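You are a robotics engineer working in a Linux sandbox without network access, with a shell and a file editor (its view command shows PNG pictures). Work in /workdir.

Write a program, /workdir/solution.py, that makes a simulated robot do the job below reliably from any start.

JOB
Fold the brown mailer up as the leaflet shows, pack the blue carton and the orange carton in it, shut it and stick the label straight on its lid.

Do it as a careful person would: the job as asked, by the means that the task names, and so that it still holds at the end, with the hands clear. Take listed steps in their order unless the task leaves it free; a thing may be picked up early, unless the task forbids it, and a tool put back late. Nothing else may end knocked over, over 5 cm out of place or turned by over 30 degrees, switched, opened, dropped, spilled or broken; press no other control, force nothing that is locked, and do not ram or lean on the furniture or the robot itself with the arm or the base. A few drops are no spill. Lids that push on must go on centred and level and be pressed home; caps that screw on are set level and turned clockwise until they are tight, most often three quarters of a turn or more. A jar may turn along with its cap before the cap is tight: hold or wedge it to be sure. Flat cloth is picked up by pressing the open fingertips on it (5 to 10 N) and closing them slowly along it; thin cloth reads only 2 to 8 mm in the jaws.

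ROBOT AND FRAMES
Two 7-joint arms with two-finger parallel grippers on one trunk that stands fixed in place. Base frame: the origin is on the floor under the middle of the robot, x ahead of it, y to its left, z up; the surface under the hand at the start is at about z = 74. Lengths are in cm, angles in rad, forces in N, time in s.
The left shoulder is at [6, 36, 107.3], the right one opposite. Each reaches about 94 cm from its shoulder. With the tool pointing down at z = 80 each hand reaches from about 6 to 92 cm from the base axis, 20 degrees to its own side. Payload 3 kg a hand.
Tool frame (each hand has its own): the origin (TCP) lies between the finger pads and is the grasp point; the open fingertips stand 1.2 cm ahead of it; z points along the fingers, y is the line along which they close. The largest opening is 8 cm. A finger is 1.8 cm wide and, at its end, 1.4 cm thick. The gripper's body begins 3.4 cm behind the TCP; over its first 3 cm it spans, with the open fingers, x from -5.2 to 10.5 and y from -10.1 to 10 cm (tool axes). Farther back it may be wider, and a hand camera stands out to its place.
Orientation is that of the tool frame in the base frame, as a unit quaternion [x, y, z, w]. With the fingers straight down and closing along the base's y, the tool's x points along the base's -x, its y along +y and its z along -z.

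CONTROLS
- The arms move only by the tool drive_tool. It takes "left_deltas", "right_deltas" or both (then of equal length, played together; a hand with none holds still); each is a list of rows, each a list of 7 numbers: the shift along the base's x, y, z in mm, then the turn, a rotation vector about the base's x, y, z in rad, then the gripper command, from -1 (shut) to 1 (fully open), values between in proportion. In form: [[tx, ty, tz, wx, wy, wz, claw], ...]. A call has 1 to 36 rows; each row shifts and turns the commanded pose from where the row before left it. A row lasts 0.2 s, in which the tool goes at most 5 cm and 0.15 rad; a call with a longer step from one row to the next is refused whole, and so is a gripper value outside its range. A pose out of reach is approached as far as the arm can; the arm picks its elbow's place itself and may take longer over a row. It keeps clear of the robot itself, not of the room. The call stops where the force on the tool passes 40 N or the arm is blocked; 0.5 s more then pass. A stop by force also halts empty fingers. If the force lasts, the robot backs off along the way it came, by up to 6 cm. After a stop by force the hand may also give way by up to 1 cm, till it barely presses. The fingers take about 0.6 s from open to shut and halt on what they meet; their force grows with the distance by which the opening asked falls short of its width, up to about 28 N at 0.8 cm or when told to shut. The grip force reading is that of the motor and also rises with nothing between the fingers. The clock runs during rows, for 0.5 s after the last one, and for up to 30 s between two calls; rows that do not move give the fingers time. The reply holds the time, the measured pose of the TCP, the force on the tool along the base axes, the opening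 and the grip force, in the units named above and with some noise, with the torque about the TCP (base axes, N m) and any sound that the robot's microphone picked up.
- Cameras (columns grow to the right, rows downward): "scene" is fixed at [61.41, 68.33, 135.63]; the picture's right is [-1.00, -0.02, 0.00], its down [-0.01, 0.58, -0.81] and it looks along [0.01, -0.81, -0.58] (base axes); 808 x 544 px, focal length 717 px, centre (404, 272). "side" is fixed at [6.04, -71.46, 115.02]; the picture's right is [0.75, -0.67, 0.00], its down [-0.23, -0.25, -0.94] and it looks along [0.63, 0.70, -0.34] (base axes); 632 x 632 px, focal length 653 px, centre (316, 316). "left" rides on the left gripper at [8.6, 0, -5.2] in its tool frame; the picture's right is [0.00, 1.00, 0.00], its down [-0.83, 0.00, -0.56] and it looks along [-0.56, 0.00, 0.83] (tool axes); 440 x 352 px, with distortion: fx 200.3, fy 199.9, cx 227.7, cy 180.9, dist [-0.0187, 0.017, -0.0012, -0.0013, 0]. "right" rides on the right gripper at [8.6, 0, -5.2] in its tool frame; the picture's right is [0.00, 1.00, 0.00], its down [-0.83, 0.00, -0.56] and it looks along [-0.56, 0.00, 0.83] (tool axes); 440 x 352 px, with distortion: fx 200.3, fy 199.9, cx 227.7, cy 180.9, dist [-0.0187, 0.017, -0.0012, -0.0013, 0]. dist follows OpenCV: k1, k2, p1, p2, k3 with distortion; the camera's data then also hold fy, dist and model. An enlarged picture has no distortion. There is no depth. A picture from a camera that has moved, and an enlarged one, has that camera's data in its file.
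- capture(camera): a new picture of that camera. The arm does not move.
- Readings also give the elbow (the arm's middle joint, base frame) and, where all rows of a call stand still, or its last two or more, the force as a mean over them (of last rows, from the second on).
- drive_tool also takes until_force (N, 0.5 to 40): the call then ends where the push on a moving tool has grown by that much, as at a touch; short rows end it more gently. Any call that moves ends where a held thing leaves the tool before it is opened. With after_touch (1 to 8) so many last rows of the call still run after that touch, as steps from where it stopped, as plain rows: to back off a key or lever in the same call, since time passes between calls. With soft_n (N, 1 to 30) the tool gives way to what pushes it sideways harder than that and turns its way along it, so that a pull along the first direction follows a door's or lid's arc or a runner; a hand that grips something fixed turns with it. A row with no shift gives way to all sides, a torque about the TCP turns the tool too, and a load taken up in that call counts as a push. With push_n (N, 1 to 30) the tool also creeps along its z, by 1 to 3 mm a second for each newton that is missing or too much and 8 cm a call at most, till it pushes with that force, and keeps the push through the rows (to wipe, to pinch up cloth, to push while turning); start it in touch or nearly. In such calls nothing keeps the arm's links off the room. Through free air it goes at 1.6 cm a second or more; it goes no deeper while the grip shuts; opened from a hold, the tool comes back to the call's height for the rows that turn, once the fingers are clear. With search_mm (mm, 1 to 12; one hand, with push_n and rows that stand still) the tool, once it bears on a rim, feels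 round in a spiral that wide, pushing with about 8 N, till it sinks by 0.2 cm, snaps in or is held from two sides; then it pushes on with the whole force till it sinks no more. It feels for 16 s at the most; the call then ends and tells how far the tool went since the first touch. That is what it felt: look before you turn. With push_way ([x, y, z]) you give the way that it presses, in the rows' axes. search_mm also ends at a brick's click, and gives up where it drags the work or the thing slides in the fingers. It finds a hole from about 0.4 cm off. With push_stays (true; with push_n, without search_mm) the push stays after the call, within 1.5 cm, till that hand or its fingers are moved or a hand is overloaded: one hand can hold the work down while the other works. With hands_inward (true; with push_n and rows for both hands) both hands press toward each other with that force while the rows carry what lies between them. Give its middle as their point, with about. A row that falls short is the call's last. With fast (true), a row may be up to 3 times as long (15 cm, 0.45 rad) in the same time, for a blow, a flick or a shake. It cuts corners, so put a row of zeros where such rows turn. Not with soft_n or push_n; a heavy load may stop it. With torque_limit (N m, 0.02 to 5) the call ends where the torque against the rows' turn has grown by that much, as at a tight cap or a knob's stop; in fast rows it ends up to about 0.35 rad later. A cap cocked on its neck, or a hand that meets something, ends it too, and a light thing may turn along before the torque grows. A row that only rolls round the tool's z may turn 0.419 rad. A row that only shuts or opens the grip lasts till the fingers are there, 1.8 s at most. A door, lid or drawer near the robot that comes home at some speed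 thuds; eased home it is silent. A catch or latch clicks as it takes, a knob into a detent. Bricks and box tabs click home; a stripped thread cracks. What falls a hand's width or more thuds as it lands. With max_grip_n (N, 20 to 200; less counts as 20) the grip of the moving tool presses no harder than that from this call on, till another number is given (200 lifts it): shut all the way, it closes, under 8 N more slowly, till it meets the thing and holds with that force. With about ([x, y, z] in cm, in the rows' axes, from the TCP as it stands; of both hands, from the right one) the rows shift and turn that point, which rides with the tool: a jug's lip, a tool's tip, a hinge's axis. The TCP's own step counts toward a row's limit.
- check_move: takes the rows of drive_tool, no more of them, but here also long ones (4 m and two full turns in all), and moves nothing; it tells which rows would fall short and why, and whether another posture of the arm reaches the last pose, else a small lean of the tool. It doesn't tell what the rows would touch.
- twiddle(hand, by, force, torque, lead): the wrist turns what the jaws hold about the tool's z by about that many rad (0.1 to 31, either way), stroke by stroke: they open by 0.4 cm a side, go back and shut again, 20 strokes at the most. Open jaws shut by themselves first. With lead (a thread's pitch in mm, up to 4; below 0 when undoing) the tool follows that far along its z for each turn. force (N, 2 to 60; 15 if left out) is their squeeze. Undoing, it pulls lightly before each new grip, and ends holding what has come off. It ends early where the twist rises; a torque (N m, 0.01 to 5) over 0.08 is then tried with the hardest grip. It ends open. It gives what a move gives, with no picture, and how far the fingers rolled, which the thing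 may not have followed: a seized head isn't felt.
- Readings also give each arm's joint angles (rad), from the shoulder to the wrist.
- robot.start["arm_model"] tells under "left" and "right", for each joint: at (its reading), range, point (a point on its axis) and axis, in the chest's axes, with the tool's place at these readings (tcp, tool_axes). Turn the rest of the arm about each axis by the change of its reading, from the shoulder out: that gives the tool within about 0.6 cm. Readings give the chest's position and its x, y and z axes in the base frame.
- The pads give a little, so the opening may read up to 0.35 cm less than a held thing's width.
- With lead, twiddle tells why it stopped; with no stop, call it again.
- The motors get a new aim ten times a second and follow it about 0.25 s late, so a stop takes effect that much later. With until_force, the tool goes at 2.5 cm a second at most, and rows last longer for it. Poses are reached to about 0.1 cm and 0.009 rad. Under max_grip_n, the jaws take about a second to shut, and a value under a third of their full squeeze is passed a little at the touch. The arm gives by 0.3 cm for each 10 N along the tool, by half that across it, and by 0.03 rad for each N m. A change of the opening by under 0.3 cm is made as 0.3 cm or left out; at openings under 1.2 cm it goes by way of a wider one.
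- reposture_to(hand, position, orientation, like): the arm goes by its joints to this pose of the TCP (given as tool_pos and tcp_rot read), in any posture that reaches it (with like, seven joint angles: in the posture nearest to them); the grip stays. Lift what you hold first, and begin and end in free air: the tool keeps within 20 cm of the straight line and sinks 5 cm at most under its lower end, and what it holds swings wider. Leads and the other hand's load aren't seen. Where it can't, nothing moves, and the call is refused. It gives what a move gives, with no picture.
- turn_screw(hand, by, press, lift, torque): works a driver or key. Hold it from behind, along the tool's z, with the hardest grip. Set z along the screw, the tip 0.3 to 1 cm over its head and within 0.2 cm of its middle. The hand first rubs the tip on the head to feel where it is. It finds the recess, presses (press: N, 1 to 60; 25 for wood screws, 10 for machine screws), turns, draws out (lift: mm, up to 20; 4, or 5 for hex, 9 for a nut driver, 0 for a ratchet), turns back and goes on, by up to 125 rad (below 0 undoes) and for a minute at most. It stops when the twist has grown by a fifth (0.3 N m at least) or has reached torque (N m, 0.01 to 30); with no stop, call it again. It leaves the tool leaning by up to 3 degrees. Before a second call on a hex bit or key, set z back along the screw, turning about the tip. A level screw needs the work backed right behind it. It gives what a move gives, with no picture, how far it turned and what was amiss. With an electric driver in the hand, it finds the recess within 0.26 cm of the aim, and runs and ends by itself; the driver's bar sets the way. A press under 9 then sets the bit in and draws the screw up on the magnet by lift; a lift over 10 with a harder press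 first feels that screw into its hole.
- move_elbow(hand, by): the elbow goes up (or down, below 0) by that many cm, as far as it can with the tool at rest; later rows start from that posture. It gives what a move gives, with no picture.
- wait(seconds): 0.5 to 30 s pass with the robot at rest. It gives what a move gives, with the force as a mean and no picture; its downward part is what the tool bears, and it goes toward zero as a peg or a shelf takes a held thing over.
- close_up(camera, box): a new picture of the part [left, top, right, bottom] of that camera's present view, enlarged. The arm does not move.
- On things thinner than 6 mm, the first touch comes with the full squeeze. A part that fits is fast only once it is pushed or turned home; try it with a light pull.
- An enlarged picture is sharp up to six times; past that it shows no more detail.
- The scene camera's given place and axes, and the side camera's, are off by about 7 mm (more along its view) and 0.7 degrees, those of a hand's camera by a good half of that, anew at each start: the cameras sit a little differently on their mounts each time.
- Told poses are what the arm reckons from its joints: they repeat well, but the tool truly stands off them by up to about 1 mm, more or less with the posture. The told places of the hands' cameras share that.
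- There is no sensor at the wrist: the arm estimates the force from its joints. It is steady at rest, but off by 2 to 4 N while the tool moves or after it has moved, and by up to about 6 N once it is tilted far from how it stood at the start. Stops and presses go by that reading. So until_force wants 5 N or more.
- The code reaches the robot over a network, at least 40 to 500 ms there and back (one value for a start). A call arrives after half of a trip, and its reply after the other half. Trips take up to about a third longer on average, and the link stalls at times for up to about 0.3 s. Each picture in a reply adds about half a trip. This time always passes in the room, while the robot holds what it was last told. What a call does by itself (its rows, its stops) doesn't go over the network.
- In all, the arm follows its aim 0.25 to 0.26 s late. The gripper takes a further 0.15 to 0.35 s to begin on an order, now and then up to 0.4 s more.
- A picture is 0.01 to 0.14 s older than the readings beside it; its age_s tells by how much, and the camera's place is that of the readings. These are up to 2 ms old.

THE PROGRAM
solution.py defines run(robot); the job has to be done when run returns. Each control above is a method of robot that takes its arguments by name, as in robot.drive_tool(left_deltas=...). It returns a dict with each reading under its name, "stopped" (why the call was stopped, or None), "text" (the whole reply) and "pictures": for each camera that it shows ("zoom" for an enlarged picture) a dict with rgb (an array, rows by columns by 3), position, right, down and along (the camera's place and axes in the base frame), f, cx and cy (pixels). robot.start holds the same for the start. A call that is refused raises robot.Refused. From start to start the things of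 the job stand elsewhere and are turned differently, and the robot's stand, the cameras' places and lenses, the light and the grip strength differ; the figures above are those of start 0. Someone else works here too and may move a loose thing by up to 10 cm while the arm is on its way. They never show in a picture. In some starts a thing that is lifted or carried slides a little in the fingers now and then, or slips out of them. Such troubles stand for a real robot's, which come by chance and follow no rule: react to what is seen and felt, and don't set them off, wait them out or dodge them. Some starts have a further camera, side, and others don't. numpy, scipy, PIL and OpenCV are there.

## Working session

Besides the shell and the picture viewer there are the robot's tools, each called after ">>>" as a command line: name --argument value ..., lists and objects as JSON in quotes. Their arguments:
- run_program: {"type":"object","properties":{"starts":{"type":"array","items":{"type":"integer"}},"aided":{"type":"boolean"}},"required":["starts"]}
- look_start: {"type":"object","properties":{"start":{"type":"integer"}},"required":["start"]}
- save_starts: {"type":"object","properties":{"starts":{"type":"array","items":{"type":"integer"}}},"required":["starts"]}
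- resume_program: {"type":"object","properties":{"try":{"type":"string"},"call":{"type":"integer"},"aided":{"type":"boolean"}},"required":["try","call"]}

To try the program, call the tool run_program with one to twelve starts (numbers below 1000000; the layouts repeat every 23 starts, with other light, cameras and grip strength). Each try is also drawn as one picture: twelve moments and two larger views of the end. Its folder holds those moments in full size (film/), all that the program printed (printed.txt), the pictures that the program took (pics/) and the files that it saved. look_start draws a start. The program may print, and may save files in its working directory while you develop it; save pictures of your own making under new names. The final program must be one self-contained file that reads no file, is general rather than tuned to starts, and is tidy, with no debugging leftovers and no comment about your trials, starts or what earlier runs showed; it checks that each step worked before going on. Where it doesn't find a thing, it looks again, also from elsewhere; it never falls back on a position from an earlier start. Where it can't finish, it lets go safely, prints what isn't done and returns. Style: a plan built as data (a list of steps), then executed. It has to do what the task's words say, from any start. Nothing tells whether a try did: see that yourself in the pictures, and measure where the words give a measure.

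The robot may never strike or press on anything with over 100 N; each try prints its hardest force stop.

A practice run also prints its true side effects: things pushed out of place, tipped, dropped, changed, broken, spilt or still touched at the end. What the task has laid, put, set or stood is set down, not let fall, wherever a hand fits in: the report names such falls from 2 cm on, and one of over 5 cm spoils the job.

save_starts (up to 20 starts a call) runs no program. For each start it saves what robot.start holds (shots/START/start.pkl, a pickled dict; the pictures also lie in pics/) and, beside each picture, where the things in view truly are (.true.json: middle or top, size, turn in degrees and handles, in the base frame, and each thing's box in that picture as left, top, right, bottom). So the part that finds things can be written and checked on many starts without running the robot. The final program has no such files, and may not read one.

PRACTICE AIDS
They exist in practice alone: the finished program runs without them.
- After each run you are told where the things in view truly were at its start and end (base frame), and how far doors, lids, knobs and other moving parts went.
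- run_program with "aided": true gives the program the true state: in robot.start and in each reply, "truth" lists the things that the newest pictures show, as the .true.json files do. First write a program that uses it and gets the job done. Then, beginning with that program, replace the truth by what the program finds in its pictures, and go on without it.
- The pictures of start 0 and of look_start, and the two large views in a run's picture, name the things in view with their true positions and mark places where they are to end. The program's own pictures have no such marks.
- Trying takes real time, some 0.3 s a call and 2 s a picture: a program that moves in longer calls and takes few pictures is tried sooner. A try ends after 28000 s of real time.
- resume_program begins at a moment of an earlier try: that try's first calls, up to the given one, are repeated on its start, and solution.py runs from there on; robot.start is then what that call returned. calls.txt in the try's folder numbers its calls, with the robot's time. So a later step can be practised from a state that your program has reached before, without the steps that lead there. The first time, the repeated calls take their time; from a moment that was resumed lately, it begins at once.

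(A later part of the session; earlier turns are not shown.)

```bash
cd /workdir && cat src/p8.py
```

```text
# ---------------------------------------------------------------- the job

TABLE_HEIGHT = 74.0
CARTON_SLOTS = {"blue": -4.0, "orange": 2.5}
LABEL_X = 3.0


class Job:
    """What is known of the things on the table, and the actions that fold and pack the mailer."""

    def __init__(self, robot):
        self.robot, self.arms = robot, Arms(robot)
        self.mounts, self.views, self.survey_views = {}, [], []
        self.box = self.site = self.bench = self.label = None
        self.cartons = {}
        self.table = self.edge = self.obstacles = self.keep_out = None
        self.surveys = 0

    # ------------------------------------------------ moving in the mailer's frame

    def move(self, hand, way, other_way=None, **options):
        """Move one hand, or both, through right-hand poses of the mailer's frame."""
        frame, ways = Frame(**self.box), {hand: way, OTHER[hand]: other_way}
        self.arms.move({hand: [frame.pose(pose.on(hand)) for pose in way]
                        for hand, way in ways.items() if way}, **options)

    def here(self, hand):
        return Frame(**self.box).local_pose(self.arms.aim[hand]).on(hand)

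    def go_home(self):
        """Both hands go up, out and to where their cameras see the mailer."""
        ways = {}
        for hand in HANDS:
            raised = self.here(hand).level(max(self.here(hand).at[2], 14))
            ways[hand] = [raised, raised.shifted(x=max(20 - raised.at[0], 0)), HOME]
        self.move("left", ways["left"], ways["right"], dwell=0.2)
        for hand in HANDS:
            self.arms.settle(hand)
            self.arms.square_elbow(hand)

    def let_go(self):
        """Open fingers that hold something, and draw each low hand back along its fingers."""
        for hand in HANDS:
            self.arms.settle(hand)
            now = self.arms.pose(hand)
            if now.at[2] < TABLE_HEIGHT + 18:
                gap = min(now.gap + 1.5, 8) if now.gap > 0.15 else 0
                self.arms.move({hand: [now.opened(gap)]}, dwell=0.6)
                self.arms.move({hand: [Pose(now.at - 8 * now.rot.apply(Z), now.rot, gap)]}, 8)
                self.arms.settle(hand)

    def hold_down(self, hand, pose, force=16, drop=0.6):
        """Land the open fingertips on the card and keep it pressed to the table."""
        self.confirm(hand)
        self.move(hand, [pose.shifted(z=drop)], speed=8)
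        self.arms.feel(hand, Frame(**self.box).pose(pose.shifted(z=-0.6).on(hand)))
        self.arms.press(hand, force, 1)

    def take_wall(self, hand, grip, other_way=None):
        """Come from above and in front, and shut the fingers on the front wall."""
        before = grip.shifted(y=-2).opened(6)
        self.move(hand, [before.shifted(x=8, z=12), before.shifted(z=7)], other_way)
        self.confirm(hand)
        self.move(hand, [before, grip.opened(2)], speed=10)
        self.move(hand, [grip], dwell=0.2)
        if not 0.08 < self.arms.pose(hand).gap < 0.7:
            raise Trouble("the front wall is not between the fingers")

    def leave_wall(self, hand):
        grip = self.here(hand)
        self.move(hand, [grip.opened(2)], dwell=0.4)
        self.move(hand, [grip.shifted(y=-2).opened(6), grip.shifted(y=-2, z=7).opened(6)], speed=12)

    # ------------------------------------------------ looking

    def capture(self, camera):
        self.arms.call(self.robot.capture, camera=camera)
        return View(camera, self.arms.reading["pictures"][camera], self.mounts.get(camera, np.zeros(6)))

    def survey(self):
        """Look over the table from several places, each time from new ones, and find the things."""
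        views = [self.capture("scene")]
        sway = (0, 8, -8)[self.surveys % 3]
        self.surveys += 1
        for x, y, z, yaw, lean in ((48, 26, 35, 0, 0), (60, 28, 33, 45, 0), (63, 21, 32, 100, 12)):
            self.arms.move({hand: [Pose(vec(x + sway / 2, sway - 5 - s * y, TABLE_HEIGHT + z),
                                        attitude(s * yaw, 0, s * lean), 8)] for hand, s in SIGN.items()},
                           dwell=0.2)
            views += [self.capture(hand) for hand in HANDS]
        self.survey_views = views
        self.box = self.calibrate(find_blank(views, TABLE_HEIGHT))
        self.table, self.edge = find_table(views, TABLE_HEIGHT)
        around = self.table & (room_left(footprint(mailer_solids(self.box))) > 1.5)
        self.cartons = {colour: find_carton(views, colour, TABLE_HEIGHT, around) for colour in CARTON_SLOTS}
        self.label = find_label(views, TABLE_HEIGHT, around)
        cartons = footprint([block(*CARTON)(carton)[0] for carton in self.cartons.values()])
        hidden = around & (from_above(views, "table", TABLE_HEIGHT) == 0) & (room_left(cartons) > 2.5)
        self.obstacles = (ndimage.binary_opening(hidden, iterations=2)
                          | footprint(block(*LABEL, 0)(self.label) + feeder_top(self.label)))
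        self.site, self.bench = choose_sites(self.box, self.edge, self.obstacles, self.cartons.values())
        self.keep_out = carton_keep_out(self.box, self.site, self.bench)

    def calibrate(self, blank):
        """Fit the flat mailer, and with it the cameras' mounts, to the survey's pictures."""
        views, spread = self.survey_views, dict(x=2, y=2, yaw=4)
        for view in views:
            view.mount = np.zeros(6)
            spread.update({(view.camera, i): 0.4 if view.camera in HANDS else 0.8 for i in range(6)})
        fit, match = fit_outline(views, [view.mask("card") for view in views], mailer_solids, blank,
                                 spread, (14, 10, 6, 4, 3, 2, 2))
        if match < 0.5:
            raise Trouble("the mailer's outline is not as expected")
        for view in views:
            view.mount = self.mounts[view.camera] = vec(*[fit[view.camera, i] for i in range(6)])
        return {name: fit[name] for name in blank}

    def look(self):
        self.go_home()
        self.views = [self.capture(hand) for hand in HANDS]

    def confirm(self, hand):
        """Make sure, just before a touch, that the mailer is still where it was."""

    # ------------------------------------------------ cartons

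    def pick(self, colour):
        """Take the carton, looking at it from close above until it is seen to stay."""
        room = room_left(self.obstacles)
        grip = carton_grip(self.cartons[colour], room)
        for _ in range(3):
            self.arms.move({"right": [grip.level(self.arms.aim["right"].at[2]), grip.shifted(z=10)]}, dwell=0.2)
            self.cartons[colour] = find_carton([self.capture("right")], colour, self.box["z"], self.table)
            before, grip = grip, carton_grip(self.cartons[colour], room)
            if np.linalg.norm(grip.at - before.at) < 2:
                break
        self.arms.move({"right": [grip.shifted(z=3), grip]}, 12)
        self.arms.move({"right": [grip.opened(3.8)]}, dwell=0.4)
        self.arms.move({"right": [grip.opened(3.8).shifted(z=2)]}, 10)
        self.check_carton_held()
        return grip.opened(3.8)

    def check_carton_held(self):
        if abs(self.arms.pose("right").gap - CARTON[0]) > 0.5:
            raise Trouble("the carton is not in the fingers")

    def set_down(self, pose):
        self.check_carton_held()
        self.arms.move({"right": [pose.shifted(z=1.2)]}, 8)
        self.arms.feel("right", pose.shifted(z=-0.8))
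        landed = self.arms.aim["right"].opened(5.3)
        self.arms.move({"right": [landed]}, dwell=0.4)
        self.arms.move({"right": [landed.shifted(z=2.5)]}, 10)

    def out_of_the_way(self, colour):
        carton = self.cartons[colour]
        return value_at(room_left(self.keep_out), np.array([[carton["x"], carton["y"]]]))[0] >= 4

    def park(self, colour):
        """Put the carton on the nearest free spot that the work does not need."""
        others = [block(*CARTON)(carton)[0] for name, carton in self.cartons.items() if name != colour]
        room = np.min([room_left(self.keep_out) - 5.5, room_left(~self.table) - 5, room_left(self.obstacles) - 12,
                       room_left(footprint(others)) - 7.5], 0)
        grip = self.pick(colour)
        spot = GRID.reshape(-1, 2)[np.argmin(np.linalg.norm(GRID - grip.at[:2], axis=2) - 30 * room.clip(None, 0))]
        self.cartons[colour] = dict(x=spot[0], y=spot[1], z=self.box["z"], yaw=FACING)
        goal = Frame(**self.cartons[colour]).pose(Pose(vec(0, -0.4, 2), stance(), grip.gap))
        self.arms.move({"right": [grip.shifted(z=3.5), goal.shifted(z=3.5)]})
        self.set_down(goal)

    def is_packed(self, colour):
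        return False

    def pack(self, colour):
        """Lower the carton in where the fingers have room, and push it on to its place."""
        slot = CARTON_SLOTS[colour]
        goal = Pose(vec(np.clip(slot, -2.5, 2.5), -0.2, 2 + CARD), stance(), 3.8)
        self.pick(colour)
        self.move("right", [self.here("right").level(4), goal._replace(at=vec(24, -3, 5))])
        self.check_carton_held()
        self.move("right", [goal._replace(at=vec(20, -2, 9.5)), goal.shifted(y=-1.2).level(9.5), goal.level(7)])
        self.set_down(Frame(**self.box).pose(goal))
        if slot < goal.at[0]:
            pusher = goal.opened(0).shifted(x=4.3, z=0.2)
            self.move("right", [pusher.shifted(z=2.5), pusher, pusher.shifted(x=slot + 3.65 - pusher.at[0]),
                                pusher.shifted(x=-1.5)], speed=8)
        self.move("right", [self.here("right").level(8), goal.shifted(y=-2).level(14).opened(8)])

    # ------------------------------------------------ the folds

    def is_at(self, place, along, across, turned):
        return (abs(self.box["x"] - place["x"]) < along and abs(self.box["y"] - place["y"]) < across
                and abs(wrap(self.box["yaw"] - place["yaw"])) < turned)

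    def slide(self):
        """Cage the flat mailer between two fingertips and slide it toward the table's edge."""
        cage, route = choose_cage(slide_route(self.box, self.site), self.edge, room_left(self.obstacles))

        def poses(state, slack):
            return {hand: Frame(**state).pose(in_nook(*cage[hand], slack)) for hand in HANDS}

        self.arms.move({hand: [pose.shifted(z=17), pose.shifted(z=9)] for hand, pose in poses(self.box, 0.9).items()})
        self.confirm("right")
        self.arms.move({hand: [pose.shifted(z=0.7)] for hand, pose in poses(self.box, 0.9).items()}, 12)
        heights = {}
        for hand, pose in poses(self.box, 0.9).items():
            self.arms.feel(hand, pose.shifted(z=-1.5))
            heights[hand] = self.arms.pose(hand).at[2] + 0.05
            self.arms.move({hand: [pose.level(heights[hand])]})
        if abs(heights["left"] - heights["right"]) > 0.27:
            raise Trouble("a finger has landed on the mailer")
        track = [poses(state, 0.2) for state in route] + [poses(route[-1], 0.7)]
        self.arms.move({hand: [mark[hand].level(heights[hand]) for mark in track] for hand in HANDS}, 9, 25)
        self.box.update(route[-1])

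    def fold_front(self):
        """Fold the overhanging front wall well past upright, so that it springs back to upright."""
        hand = "right" if self.box["y"] > -8 else "left"
        rest, start = on_card(1.5, 1.5, stance(180, back=26)), ramp(self.box.get("front", 0) - 12)
        self.move(hand, [start.shifted(10, -6, 16), start.shifted(0, -6, 10)],
                  [rest.shifted(10, 0, 14), rest.shifted(z=5)])
        self.hold_down(OTHER[hand], rest, 20)
        self.move(hand, [start.shifted(y=-4), start], speed=15)
        self.move(hand, [ramp(fold) for fold in steps(self.box.get("front", 0), 140, 10)], speed=8)
        self.box["front"] = 85
        self.arms.press(hand, 24, 7)
        self.arms.ease_off(hand, 1.5)
        self.move(hand, [self.here(hand).shifted(0, -1.5, 1.5), ramp(80).shifted(0, -3, 6)], speed=12)
        self.arms.ease_off(OTHER[hand])

    def raise_back(self):
        """Tilt the mailer by its front wall, get a finger under the lid, and raise the back wall."""
        grip, start = wall_grip(3, self.box["front"]), under_wing(26)
        self.take_wall("left", grip, [Pose(vec(25, 14, 16), stance(), 0), start.shifted(7, 0, 4)])
        self.move("left", [grip.turned(about(Y, tilt), 20 * X) for tilt in (6, 12, 17)],
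                  [start.shifted(x=6)], speed=8, dwell=0.4)
        self.move("right", [start], speed=8)
        resting = grip.turned(about(X, 13), vec(0, -FLOOR_EDGE, -0.2))
        self.move("left", [resting], speed=5, dwell=0.2)
        self.move("left", [resting.opened(3)], dwell=0.4)
        self.move("left", [resting.opened(3).shifted(y=-1.5).level(10), ON_FLOOR.shifted(z=9)], speed=15)
        self.move("left", [ON_FLOOR.shifted(z=2.2)], speed=10)
        self.arms.feel("left", Frame(**self.box).pose(ON_FLOOR.shifted(z=-0.6).on("left")))
        self.arms.press("left", 16, 1.4)
        self.box["back"] = 42
        self.move("right", [under_wing(fold) for fold in steps(26, 92, 9)], speed=10, dwell=2)
        self.move("right", [under_wing(fold) for fold in steps(92, 38, 10)] + [under_wing(34).shifted(x=8)], speed=12)
        self.arms.ease_off("left")

    def crease_back(self):
        """Bend the back wall over by the lid, then press on the wall itself to set its crease."""
        first = self.box["back"] + self.box.get("lid", 0) / 2 - 14
        start = under_wing(first)
        self.move("left", [ON_FLAP.shifted(z=10), ON_FLAP.shifted(z=5)],
                  [Pose(vec(26, 12, 18), stance(), 0), start.shifted(8, 0, 2)])
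        self.hold_down("left", ON_FLAP)
        self.box["back"] = 86
        self.move("right", [start.shifted(x=4), *map(under_wing, steps(first, 139, 9))], speed=10)
        self.arms.ease_off("left")
        press = over_back_wall(136)
        self.move("left", [ON_FLAP.shifted(z=9), press.shifted(8, 2, 8), press.shifted(0, 1, 4), press.shifted(z=1)])
        self.arms.feel("left", Frame(**self.box).pose(press.shifted(z=-1.5).on("left")))
        self.arms.press("left", 25, 7, Frame(**self.box).turn.apply([0, -0.3, -0.95]))
        self.arms.ease_off("left", 3)
        self.move("left", [press.shifted(8, 2, 8), ON_FLAP.shifted(z=9), ON_FLAP.shifted(z=2)])
        self.hold_down("left", ON_FLAP, 12)
        self.move("right", [*map(under_wing, steps(139, 74, 9)), under_wing(72).shifted(9, 0, 2)], speed=12)
        self.arms.ease_off("left")

    def carry(self):
        """Draw the mailer by its front wall to the bench."""
        grip = wall_grip(3, self.box["front"])
        self.take_wall("right", grip)
        self.move("right", [grip.shifted(z=0.3)], speed=5)
        self.box.update(self.bench)
        self.move("right", [grip.shifted(z=0.3), grip], speed=10, spin=20)
        self.leave_wall("right")

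    def fold_ears(self, hand):
        """Sweep this side's ears inward, well past square, while the other hand holds its flap."""
        walls = {end: np.clip(self.box[name], 78, 88) for end, name in ((1, "back"), (-1, "front"))}
        start = on_ear(1, -30, walls[1])
        self.move(hand, [Pose(vec(24, 6, 18), stance(30, 15), 8), start.shifted(5, 0, 9)],
                  [ON_FLAP.shifted(z=10), ON_FLAP.shifted(z=5)])
        self.hold_down(OTHER[hand], ON_FLAP)
        self.box.update({f"{hand} back ear": 86, f"{hand} front ear": 86})
        self.move(hand, [start.shifted(x=5), start.shifted(x=2.5), start], speed=12)
        self.move(hand, [on_ear(1, fold, walls[1]) for fold in steps(0, 150, 13)], speed=6, dwell=5)
        rest, start = on_ear(1, 78, walls[1]), on_ear(-1, -28, walls[-1])
        self.move(hand, [on_ear(1, fold, walls[1]) for fold in steps(150, 78, 18)]
                  + [rest.shifted(0, -0.5, 2), rest.shifted(1, -1.5, 7)], speed=12)
        self.move(hand, [start.shifted(0, -1, 8), start.shifted(y=-1), start])
        self.move(hand, [on_ear(-1, fold, walls[-1]) for fold in steps(-28, 145, 12)], speed=7, dwell=5)
        self.move(hand, [on_ear(-1, fold, walls[-1]) for fold in steps(145, 70, 18)]
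                  + [on_ear(-1, 70, walls[-1]).shifted(z=8)], speed=12)
        self.arms.ease_off(OTHER[hand])

    def side_is_locked(self, hand):
        folds = [self.box.get(f"{hand} {name}", 0) for name in ("outer", "top", "inner")]
        return folds[0] > 80 and sum(folds) > 245

    def fold_side(self, hand):
        """Tilt the mailer to get under the side flap, fold it over the ears and lock it."""
        holder, grip, tilt = OTHER[hand], wall_grip(6, out=24), 14
        pivot = 9 if self.side_is_locked(holder) else 20

        def tilted(angle):
            return (lambda pose: pose.turned(about(Y, -angle), -pivot * X)), grip.turned(about(Y, angle), pivot * X)

        start = tilted(tilt)[0](flap_hook(0))
        self.take_wall(holder, grip)
        if self.side_is_locked(holder):
            self.lean_lid_back(hand)
        self.move(hand, [start.shifted(4, 0, 7), start.shifted(4, 0, 2)])
        self.move(hand, [start.shifted(4, 0, -0.5)], [tilted(angle)[1] for angle in steps(0, tilt, 5)], speed=8, dwell=0.4)
        self.move(hand, [start.shifted(z=-0.5), start], speed=8)
        shares = steps(0, 1, 0.15)[1:]
        self.move(hand, [tilted(tilt * (1 - share))[0](flap_hook(55 * share)) for share in shares],
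                  [tilted(tilt * (1 - share))[1] for share in shares], speed=6)
        self.box.update({f"{hand} {name}": 90 for name in ("outer", "top", "inner")})
        self.move(hand, [flap_hook(turn) for turn in steps(55, 190, 11)], speed=7, dwell=2)
        start = flap_roll(80)
        self.move(hand, [flap_hook(turn) for turn in steps(190, 100, 18)]
                  + [flap_hook(100).shifted(2, 0, 3.5), start.shifted(4, 0, 4), start.shifted(4, 0, -1.2),
                     start.shifted(-2, 0, -0.5), *map(flap_roll, steps(115, 150, 12))], speed=12)
        self.move(hand, [flap_roll(turn) for turn in steps(150, 240, 7)], speed=5)
        self.lock_side(hand)
        self.leave_wall(holder)

    def lean_lid_back(self, hand):
        """Give the lid a backward set, so that the side flap passes its wing."""
        start = before_wing(-20)
        self.move(hand, [start.shifted(10, 0, 4), start.shifted(8, 0, 2), start])
        self.move(hand, [before_wing(lean) for lean in steps(-20, 38, 12)], speed=8, dwell=2)
        self.move(hand, [before_wing(lean) for lean in steps(38, -15, 18)] + [start.shifted(10, 0, 2)], speed=14)

    def lock_side(self, hand):
        """Squeeze the doubled wall while rocking it, then press its tabs home with the palm."""
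        self.move(hand, [astride_side(8.05, -2, 2.3)], speed=3, dwell=0.2)
        self.move(hand, [astride_side(8.2, 3, 1.2), astride_side(8.4, 7, 0.5), astride_side(8.5, 12, 0.3),
                         astride_side(8.5, 0, 0.3)], speed=1, spin=9)
        self.move(hand, [astride_side(8.5, 0, 0.7)], dwell=0.4)
        self.arms.press(hand, 28, 2.4)
        self.arms.ease_off(hand, 0.7)
        self.move(hand, [self.here(hand).opened(7)], dwell=0.6)
        self.move(hand, [astride_side(8.5, 0, 7).level(10)], speed=12)

    def fold_wing(self, hand):
        """Sweep the wing forward and squeeze it against the lid; kink the tuck flap as well."""
        start = on_wing(-25)
        self.take_wall(OTHER[hand], wall_grip(3).shifted(z=-0.45),
                       [Pose(vec(27, 6, 22), stance(0, 20), 7), start.shifted(8, 0, 6)])
        self.box[f"{hand} wing"] = 85
        self.move(hand, [start.shifted(x=4), start], speed=12)
        self.move(hand, [on_wing(fold) for fold in steps(0, 135, 15)], speed=8)
        self.move(hand, [wing_squeeze(3.6), wing_squeeze(1.9)], speed=5, dwell=1.6)
        self.move(hand, [on_wing(130), on_wing(100), on_wing(70), on_wing(70).shifted(x=3)], speed=10)
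        if hand == "right":
            start = tuck_sweep(-25)
            self.box["tuck"] = 25
            self.move(hand, [start.shifted(x=8), start, *map(tuck_sweep, steps(0, 50, 13))], speed=10, dwell=3)
            self.move(hand, [tuck_sweep(15)], speed=10)
        self.move(hand, [self.here(hand).shifted(x=10)], speed=15)
        self.leave_wall(OTHER[hand])

    def shut_lid(self):
        """Fold the tuck flap with the palm, steer it in behind the front wall, press the lid home."""
        def palm(y, z):
            return Pose(vec(-1, y, z), stance(90), 8)

        self.move("left", [palm(-3, 26).shifted(x=9), palm(4.3, 23.5), palm(4.3, 17.5)],
                  [Pose(vec(26, 10, 18), stance(0, 20), 0), BACKSTOP.shifted(8, 3, 3), BACKSTOP.shifted(1, 2, 0)])
        self.move("left", [palm(4.3, 16.6), palm(3.5, 14.6), palm(2.5, 12.7)], speed=4, dwell=1.6)
        self.move("left", [palm(3.3, 15), palm(4.3, 22.5)], speed=12)
        self.box.update(lid=90, tuck=90)
        self.move("left", [steer(0, 45, 20).shifted(0, 0.5, 4.2)]
                  + [steer(lid, fold, 20) for lid, fold in ((0, 45), (3, 60), (7, 72), (12, 83))], speed=7)
        self.move("left", [steer(lid, 85, 20) for lid in steps(18, 42, 6)], [BACKSTOP], speed=6)
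        self.move("left", [steer(lid, fold) for lid, fold in ((46, 87), (50, 90), (54, 98), (58, 107), (62, 114),
                                                              (65, 114), (68, 108), (72, 102))], speed=3.5)
        self.move("left", [lid_push(lid) for lid in (72, 76, 80, 85, 89)], speed=5)
        self.move("left", [lid_push(89).level(12)], [BACKSTOP.shifted(1, 2, 0), BACKSTOP.shifted(10, 3, 6)], speed=10)
        thumb = Pose(vec(-1, -3.5, 6.65), stance(90), 0)
        self.move("left", [thumb.level(10), thumb], speed=6, dwell=2)

    # ------------------------------------------------ the label

    def label_is_on(self):
        return False

    def take_label(self):
        """Pinch the label's overhanging end and peel it off its feeder."""
        def pinch(y, z, gap):
            rot = about(X, 33) * stance(-90)
            return Frame(**self.label).pose(Pose(vec(0, y, z) + gap / 2 * about(X, 33).apply(Y), rot, gap))

        above = Frame(**self.label).pose(Pose(vec(-2, -3, 14), stance(-90), 8))
        self.arms.move({"left": [above]}, dwell=0.2)
        view = self.capture("left")
        self.label = find_label([view], self.box["z"], self.table)
        self.label, _ = fit_label([view], block(*LABEL, 0), self.label, dict(x=1, y=1, yaw=6))
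        self.arms.move({"left": [pinch(-8, 8, 2.8), pinch(-8, 0.1, 2.8)]})
        self.arms.move({"left": [pinch(-3.9, 0.1, 2.8)]}, 5)
        self.arms.move({"left": [pinch(-3.5, 0.8, 1.6)]}, 2, dwell=0.4)
        self.arms.move({"left": [pinch(-3.3, 1.4, 0)]}, 2, dwell=0.4)
        self.arms.move({"left": [pinch(-3.5, 2.5, 0), pinch(-4, 4.5, 0), pinch(-5, 7.5, 0), pinch(-6, 10.5, 0)]}, 3)
        self.arms.move({"left": [above.opened(0)]})

    def stick_label(self):
        """Lay the label from its free end, hold it down, let go and press it on."""
        self.take_label()
        laid = label_laying(1, -LABEL_X, 7.7)
        start = label_laying(0, -LABEL_X, 7.7)
        self.move("left", [Pose(vec(0, -3, 21), stance(90), 0), start.shifted(z=6)],
                  [dab(LABEL_X, 2.5).shifted(16, 6, 10)])
        self.move("left", [start.shifted(z=1)], speed=8)
        self.move("left", [start, laid], speed=3)
        hold = dab(LABEL_X, 2.3)
        self.move("right", [hold.shifted(6, 3, 4), hold.shifted(z=1)])
        self.move("right", [hold.shifted(z=-0.25)], speed=2, dwell=0.6)
        opened = laid.shifted(0, 0.55, 0.45).opened(1.4)
        self.move("left", [opened], speed=2, dwell=0.6)
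        self.move("left", [opened.shifted(y=-3.5)], speed=2)
        self.move("left", [opened.shifted(0, -8, 5), HOME.opened(0)], speed=15)
        for x, y in ((0, 0), (0, -2.6), (-1.4, -2.6), (1.4, -2.6), (1.4, 2.6), (-1.4, 2.6)):
            press = dab(LABEL_X + x, y)
            self.move("right", [self.here("right").shifted(z=1), press.shifted(z=0.7), press.shifted(z=-0.3)],
                      speed=5, dwell=0.4)
```

```bash
cd /workdir && cat src/p3.py src/p4.py
```

```text
# ---------------------------------------------------------------- pictures

COLOURS = {  # ranges of hue, saturation and brightness in a white-balanced picture
    "card": ((20, 55), (0.2, 0.66), (0.08, 1.5)),
    "table": ((135, 190), (0.3, 1.0), (0.08, 1.5)),
    "orange": ((5, 28), (0.58, 1.0), (0.15, 1.5)),
    "blue": ((205, 240), (0.35, 1.0), (0.3, 1.5)),
    "white": ((0, 360), (0.0, 0.16), (0.55, 1.5)),
    "dark": ((0, 360), (0.0, 0.45), (0.0, 0.45)),
}
NEAR = 6.0


def sample(image, pixels):
    """The image's values at these pixels, interpolated."""
    flat = np.ascontiguousarray(pixels, np.float32).reshape(-1, pixels.shape[-2], 2)
    values = cv2.remap(image, flat, None, cv2.INTER_LINEAR, borderMode=cv2.BORDER_REPLICATE)
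    return values.reshape(pixels.shape[:-1] + image.shape[2:])


def blobs(mask, least):
    """The mask's connected patches of at least so many pixels, the largest first."""
    count, labels, stats, _ = cv2.connectedComponentsWithStats(mask.astype(np.uint8))
    order = sorted(range(1, count), key=lambda i: -stats[i, cv2.CC_STAT_AREA])
    return [labels == i for i in order if stats[i, cv2.CC_STAT_AREA] >= least]


def hull_of(mask):
    filled = np.zeros(mask.shape, np.uint8)
    return cv2.fillConvexPoly(filled, cv2.convexHull(cv2.findNonZero(mask.astype(np.uint8))), 1) > 0


class View:
    """A picture, freed of distortion and colour cast, and the camera that took it."""

    def __init__(self, camera, picture, mount=np.zeros(6)):
        self.camera, self.mount = camera, mount
        self.focal = vec(picture["f"], picture.get("fy", picture["f"]))
        self.centre = vec(picture["cx"], picture["cy"]) - 0.5
        self.position = vec(*picture["position"])
        self.axes = np.array([picture["right"], picture["down"], picture["along"]], float)
        rgb = picture["rgb"].astype(np.float32) / 255
        if "dist" in picture:
            lens = np.vstack([np.c_[np.diag(self.focal), self.centre], Z])
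            maps = cv2.initUndistortRectifyMap(lens, vec(*picture["dist"]), None, lens,
                                               rgb.shape[1::-1], cv2.CV_32FC1)
            rgb = cv2.remap(rgb, *maps, cv2.INTER_LINEAR, borderMode=cv2.BORDER_REPLICATE)
        _, saturation, value = cv2.split(cv2.cvtColor(rgb, cv2.COLOR_RGB2HSV))
        greys = rgb[(saturation < 0.2) & (value > 0.25) & (value < 0.95)]
        if len(greys) > 500:
            rgb = rgb / np.median(greys / greys.mean(1, keepdims=True), 0)
        self.rgb = cv2.GaussianBlur(rgb, (0, 0), 0.6)
        self.hsv = cv2.cvtColor(self.rgb, cv2.COLOR_RGB2HSV)
        self.size = vec(*rgb.shape[1::-1])

    def mask(self, colour):
        low, high = np.array(COLOURS[colour]).T
        return ((self.hsv >= low) & (self.hsv <= high)).all(2)

    def placement(self, error=0):
        """The camera's position and axes, its mount being off by a shift and a turn."""
        mount = self.mount + error
        turn = cv2.Rodrigues(np.radians(mount[3:]))[0]
        return self.position + mount[:3] @ self.axes, turn.T @ self.axes

    def project(self, points, error=0):
        position, axes = self.placement(error)
        local = (points - position) @ axes.T
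        return self.centre + self.focal * local[..., :2] / np.maximum(local[..., 2:], NEAR)

    def on_plane(self, pixels, height):
        """Where the rays through these pixels meet a level plane."""
        position, axes = self.placement()
        flat = (pixels - self.centre) / self.focal
        rays = np.concatenate([flat, np.ones(flat.shape[:-1] + (1,))], -1) @ axes
        return position + rays * (height - position[2]) / np.minimum(rays[..., 2:], -1e-3)

    def holds(self, pixels, border=3):
        return ((pixels >= border) & (pixels <= self.size - 1 - border)).all(-1)

    def draw(self, solids):
        mask = np.zeros(self.rgb.shape[:2], np.uint8)
        for corners in solids:
            hull = cv2.convexHull(np.round(self.project(corners) * 16).astype(np.int32))
            cv2.fillConvexPoly(mask, hull, 1, shift=4)
        return mask

    def outline(self, solids, error=0):
        """Samples along the solids' common silhouette: corner pairs, shares and normals."""
        drawn = self.draw(solids).astype(np.float32)
        rows, first = [], 0
        for corners in solids:
            pixels = self.project(corners, error)
            ring = cv2.convexHull(pixels.astype(np.float32), returnPoints=False).ravel()
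            for a, b in zip(ring, np.roll(ring, -1)):
                along = pixels[b] - pixels[a]
                length = np.linalg.norm(along)
                if 5 < length < 2000:
                    normal = vec(along[1], -along[0]) / length
                    rows += [(first + a, first + b, share, *normal)
                             for share in steps(2 / length, 1 - 2 / length, 3 / length)]
            first += len(corners)
        rows = np.array(rows).reshape(-1, 5)
        edges = Edges(rows[:, 0].astype(int), rows[:, 1].astype(int), rows[:, 2:3], rows[:, 3:])
        at = edges.pixels(self.project(np.vstack(solids), error))
        outside = at[:, None] + edges.normal[:, None] * vec(2.5, 4.5)[:, None]
        keep = self.holds(at, 5) & (sample(drawn, outside).max(1) < 0.3) if len(at) else []
        return Edges(*(part[keep] for part in edges))


class Edges(namedtuple("Edges", "first second share normal")):
    def pixels(self, corner_pixels):
        return corner_pixels[self.first] * (1 - self.share) + corner_pixels[self.second] * self.share


def edge_offsets(view, inside, at, normal, reach):
    """How far along each normal the region really ends, or nan where it does not."""
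    along = np.arange(-reach, reach + 0.1, 0.5)
    profile = sample(inside, at[:, None] + normal[:, None] * along[:, None])
    ends = (profile[:, :-1] >= 0.5) & (profile[:, 1:] < 0.5)
    distance = np.where(ends, np.abs(along[:-1] + 0.25), np.inf)
    rough = along[distance.argmin(1)] + 0.25
    span = np.arange(-2.75, 2.8, 0.5)
    colours = sample(view.rgb, at[:, None] + normal[:, None] * (rough[:, None] + span)[..., None])
    tint = colours - colours.mean(2, keepdims=True)
    near, far = tint[:, :2].mean(1), tint[:, -2:].mean(1)
    contrast = np.maximum(((near - far) ** 2).sum(1), 1e-6)
    share = ((tint - far[:, None]) * (near - far)[:, None]).sum(2) / contrast[:, None]
    return np.where(ends.any(1), rough + (share.clip(0, 1).mean(1) - 0.5) * 6, np.nan)


def fit_outline(views, regions, solids_of, state, spread, reaches=(8, 5, 3, 2, 2)):
    """Adjust the state until the model's silhouette lies on the regions' borders.

    spread names the free values and how far each may be off; a name (camera, i) is
    one of the six errors of that camera's mount. Returns the new state and the
    share of the silhouette that was found where the model has it.
    """
    names, prior = list(spread), np.array([state.get(name, 0.0) for name in spread])
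    sigma, values, matched = np.array(list(spread.values()), float), prior.copy(), 0.0
    regions = [region.astype(np.float32) for region in regions]

    def error(trial, view):
        return np.array([trial.get((view.camera, i), 0.0) for i in range(6)])

    for reach in reaches:
        trials = [{**state, **dict(zip(names, values + nudge))}
                  for nudge in [0, *np.diag(sigma) * 0.01]]
        solids = [solids_of(trial) for trial in trials]
        slopes, misses = [], []
        for view, region in zip(views, regions):
            edges = view.outline(solids[0], error(trials[0], view))
            if len(edges.first):
                at = np.array([edges.pixels(view.project(np.vstack(corners), error(trial, view)))
                               for trial, corners in zip(trials, solids)])
                slopes.append(((at[1:] - at[0]) * edges.normal).sum(2).T / 0.01)
                misses.append(edge_offsets(view, region, at[0], edges.normal, reach))
        if not misses:
            break
        slopes, misses = np.vstack(slopes), np.concatenate(misses)
        found = np.isfinite(misses)
        slopes, misses, change = slopes[found], misses[found], np.zeros(len(names))
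        for _ in range(4):
            weights = 0.5 / (1 + ((misses - slopes @ change) / (reach / 4)) ** 2) ** 2
            change = np.linalg.solve(slopes.T * weights @ slopes + np.eye(len(names)),
                                     slopes.T * weights @ misses + (prior - values) / sigma)
        values = values + change * sigma
        matched = (np.abs(misses - slopes @ change) < 1.2).sum() / len(found)
    return {**state, **dict(zip(names, values))}, matched



# ---------------------------------------------------------------- finding things

CELL = 0.5
GRID = np.dstack(np.meshgrid(np.arange(25, 115, CELL), np.arange(-70, 60, CELL), indexing="ij"))
STAMP = np.dstack(np.meshgrid(*[np.arange(-48, 48.1, CELL)] * 2, indexing="ij"))


def from_above(views, colour, height):
    """For each cell of a level plane, how many of the views see this colour there."""
    points = np.dstack([GRID, np.full(GRID.shape[:2], height)])
    votes = np.zeros(GRID.shape[:2], np.float32)
    for view in views:
        pixels = view.project(points)
        votes += view.holds(pixels) & (sample(view.mask(colour).astype(np.float32), pixels) > 0.5)
    return votes


def footprint(solids, grid=GRID):
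    mask = np.zeros(grid.shape[:2], np.uint8)
    for corners in solids:
        cells = np.round((corners[:, :2] - grid[0, 0])[:, ::-1] / CELL * 16).astype(np.int32)
        cv2.fillConvexPoly(mask, cv2.convexHull(cells), 1, shift=4)
    return mask > 0


def covered(evidence, solids_of, yaw):
    """For each cell, the sum of the evidence under a shape that stands there."""
    stamp = footprint(solids_of(dict(x=0, y=0, z=0, yaw=yaw)), STAMP)
    margin = min(np.argwhere(stamp).min(), len(stamp) - 1 - np.argwhere(stamp).max())
    stamp = stamp[margin:len(stamp) - margin, margin:len(stamp) - margin].astype(np.float32)
    return cv2.filter2D(evidence.astype(np.float32), -1, stamp, borderType=cv2.BORDER_CONSTANT)


def best_place(layers, yaws, z):
    """The state in which the layers' shapes cover the most of their evidence, and its area."""
    scores = np.array([sum(covered(*layer, yaw) for layer in layers) for yaw in yaws])
    turn, *cell = np.unravel_index(scores.argmax(), scores.shape)
    x, y = GRID[tuple(cell)]
    return dict(x=x, y=y, z=z, yaw=yaws[turn]), scores.max() * CELL ** 2


def value_at(layer, points):
    return sample(layer.astype(np.float32), (points[..., :2] - GRID[0, 0])[..., ::-1] / CELL)


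def closed(mask, size):
    return cv2.morphologyEx(mask.astype(np.uint8), cv2.MORPH_CLOSE, np.ones((size, size))) > 0


def find_table(views, z):
    """The cells of the table top, and the x of its front edge."""
    green = ndimage.binary_opening(from_above(views, "table", z) > 0)
    fronts = GRID[green.argmax(0), 0, 0][green.sum(0) * CELL > 10]
    if len(fronts) * CELL < 30:
        raise Trouble("the table is not in sight")
    edge = np.percentile(fronts, 35) - CELL / 2
    strip = GRID[green & (GRID[..., 0] > edge + 1) & (GRID[..., 0] < edge + 12)]
    right, left = np.percentile(strip[:, 1], [0.5, 99.5])
    return (GRID[..., 0] > edge) & (GRID[..., 1] > right) & (GRID[..., 1] < left), edge


def find_blank(views, z):
    """Roughly where the flat mailer lies."""
    card, table = (from_above(views, colour, z).clip(0, 1) for colour in ("card", "table"))
    state, area = best_place([(card - table, mailer_solids)], range(-180, 180, 5), z)
    if area < 300:
        raise Trouble("the flat mailer is not in sight")
    return state


def fit_carton(views, state, spread):
    regions = [closed(~(view.mask("table") | view.mask("card")), 5) for view in views]
    return fit_outline(views, regions, block(*CARTON), state, spread, (10, 6, 4, 3, 3))


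def find_carton(views, colour, z, within):
    """Where this carton lies: an island of its size and colour among the given cells."""
    covered_up = from_above(views, "table", z + CARTON[2]) == 0
    tinted = (from_above(views, colour, z + CARTON[2] / 2) > 0) & within
    island = covered_up & within & (ndimage.distance_transform_edt(~tinted) * CELL < 4)
    apron = block(CARTON[0] + 5, CARTON[1] + 5, 0)
    layers = [(island + 0.4 * covered_up, block(*CARTON)), (-0.4 * covered_up, apron)]
    state, area = best_place(layers, range(-90, 90, 10), z)
    if area < 12:
        raise Trouble(f"the {colour} carton is not in sight")
    return fit_carton(views, state, dict(x=1.5, y=1.5, yaw=15))[0]


def feeder_top(label):
    """The top of the feeder on which a label lies, its front end overhanging."""
    return [Frame(**label).point(prism(rectangle(-6, 6, -1.35, 10.45), 0, 0))]


def find_label(views, z, within):
    """Where the label lies on its feeder, searching the given cells."""
    top = z + FEEDER_HEIGHT
    white, dark, green = (from_above(views, c, top) * within for c in ("white", "dark", "table"))
    layers = [(3 * white - dark - green, block(*LABEL, 0)), (dark - 2 * white - green, feeder_top)]
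    state, area = best_place(layers, range(-180, 180, 6), top)
    if area < 40:
        raise Trouble("the label is not in sight")
    return state


def fit_label(views, solids_of, state, spread):
    regions = [ndimage.binary_fill_holes(view.mask("white")) for view in views]
    return fit_outline(views, regions, solids_of, state, spread, (14, 8, 5, 3, 3))
```

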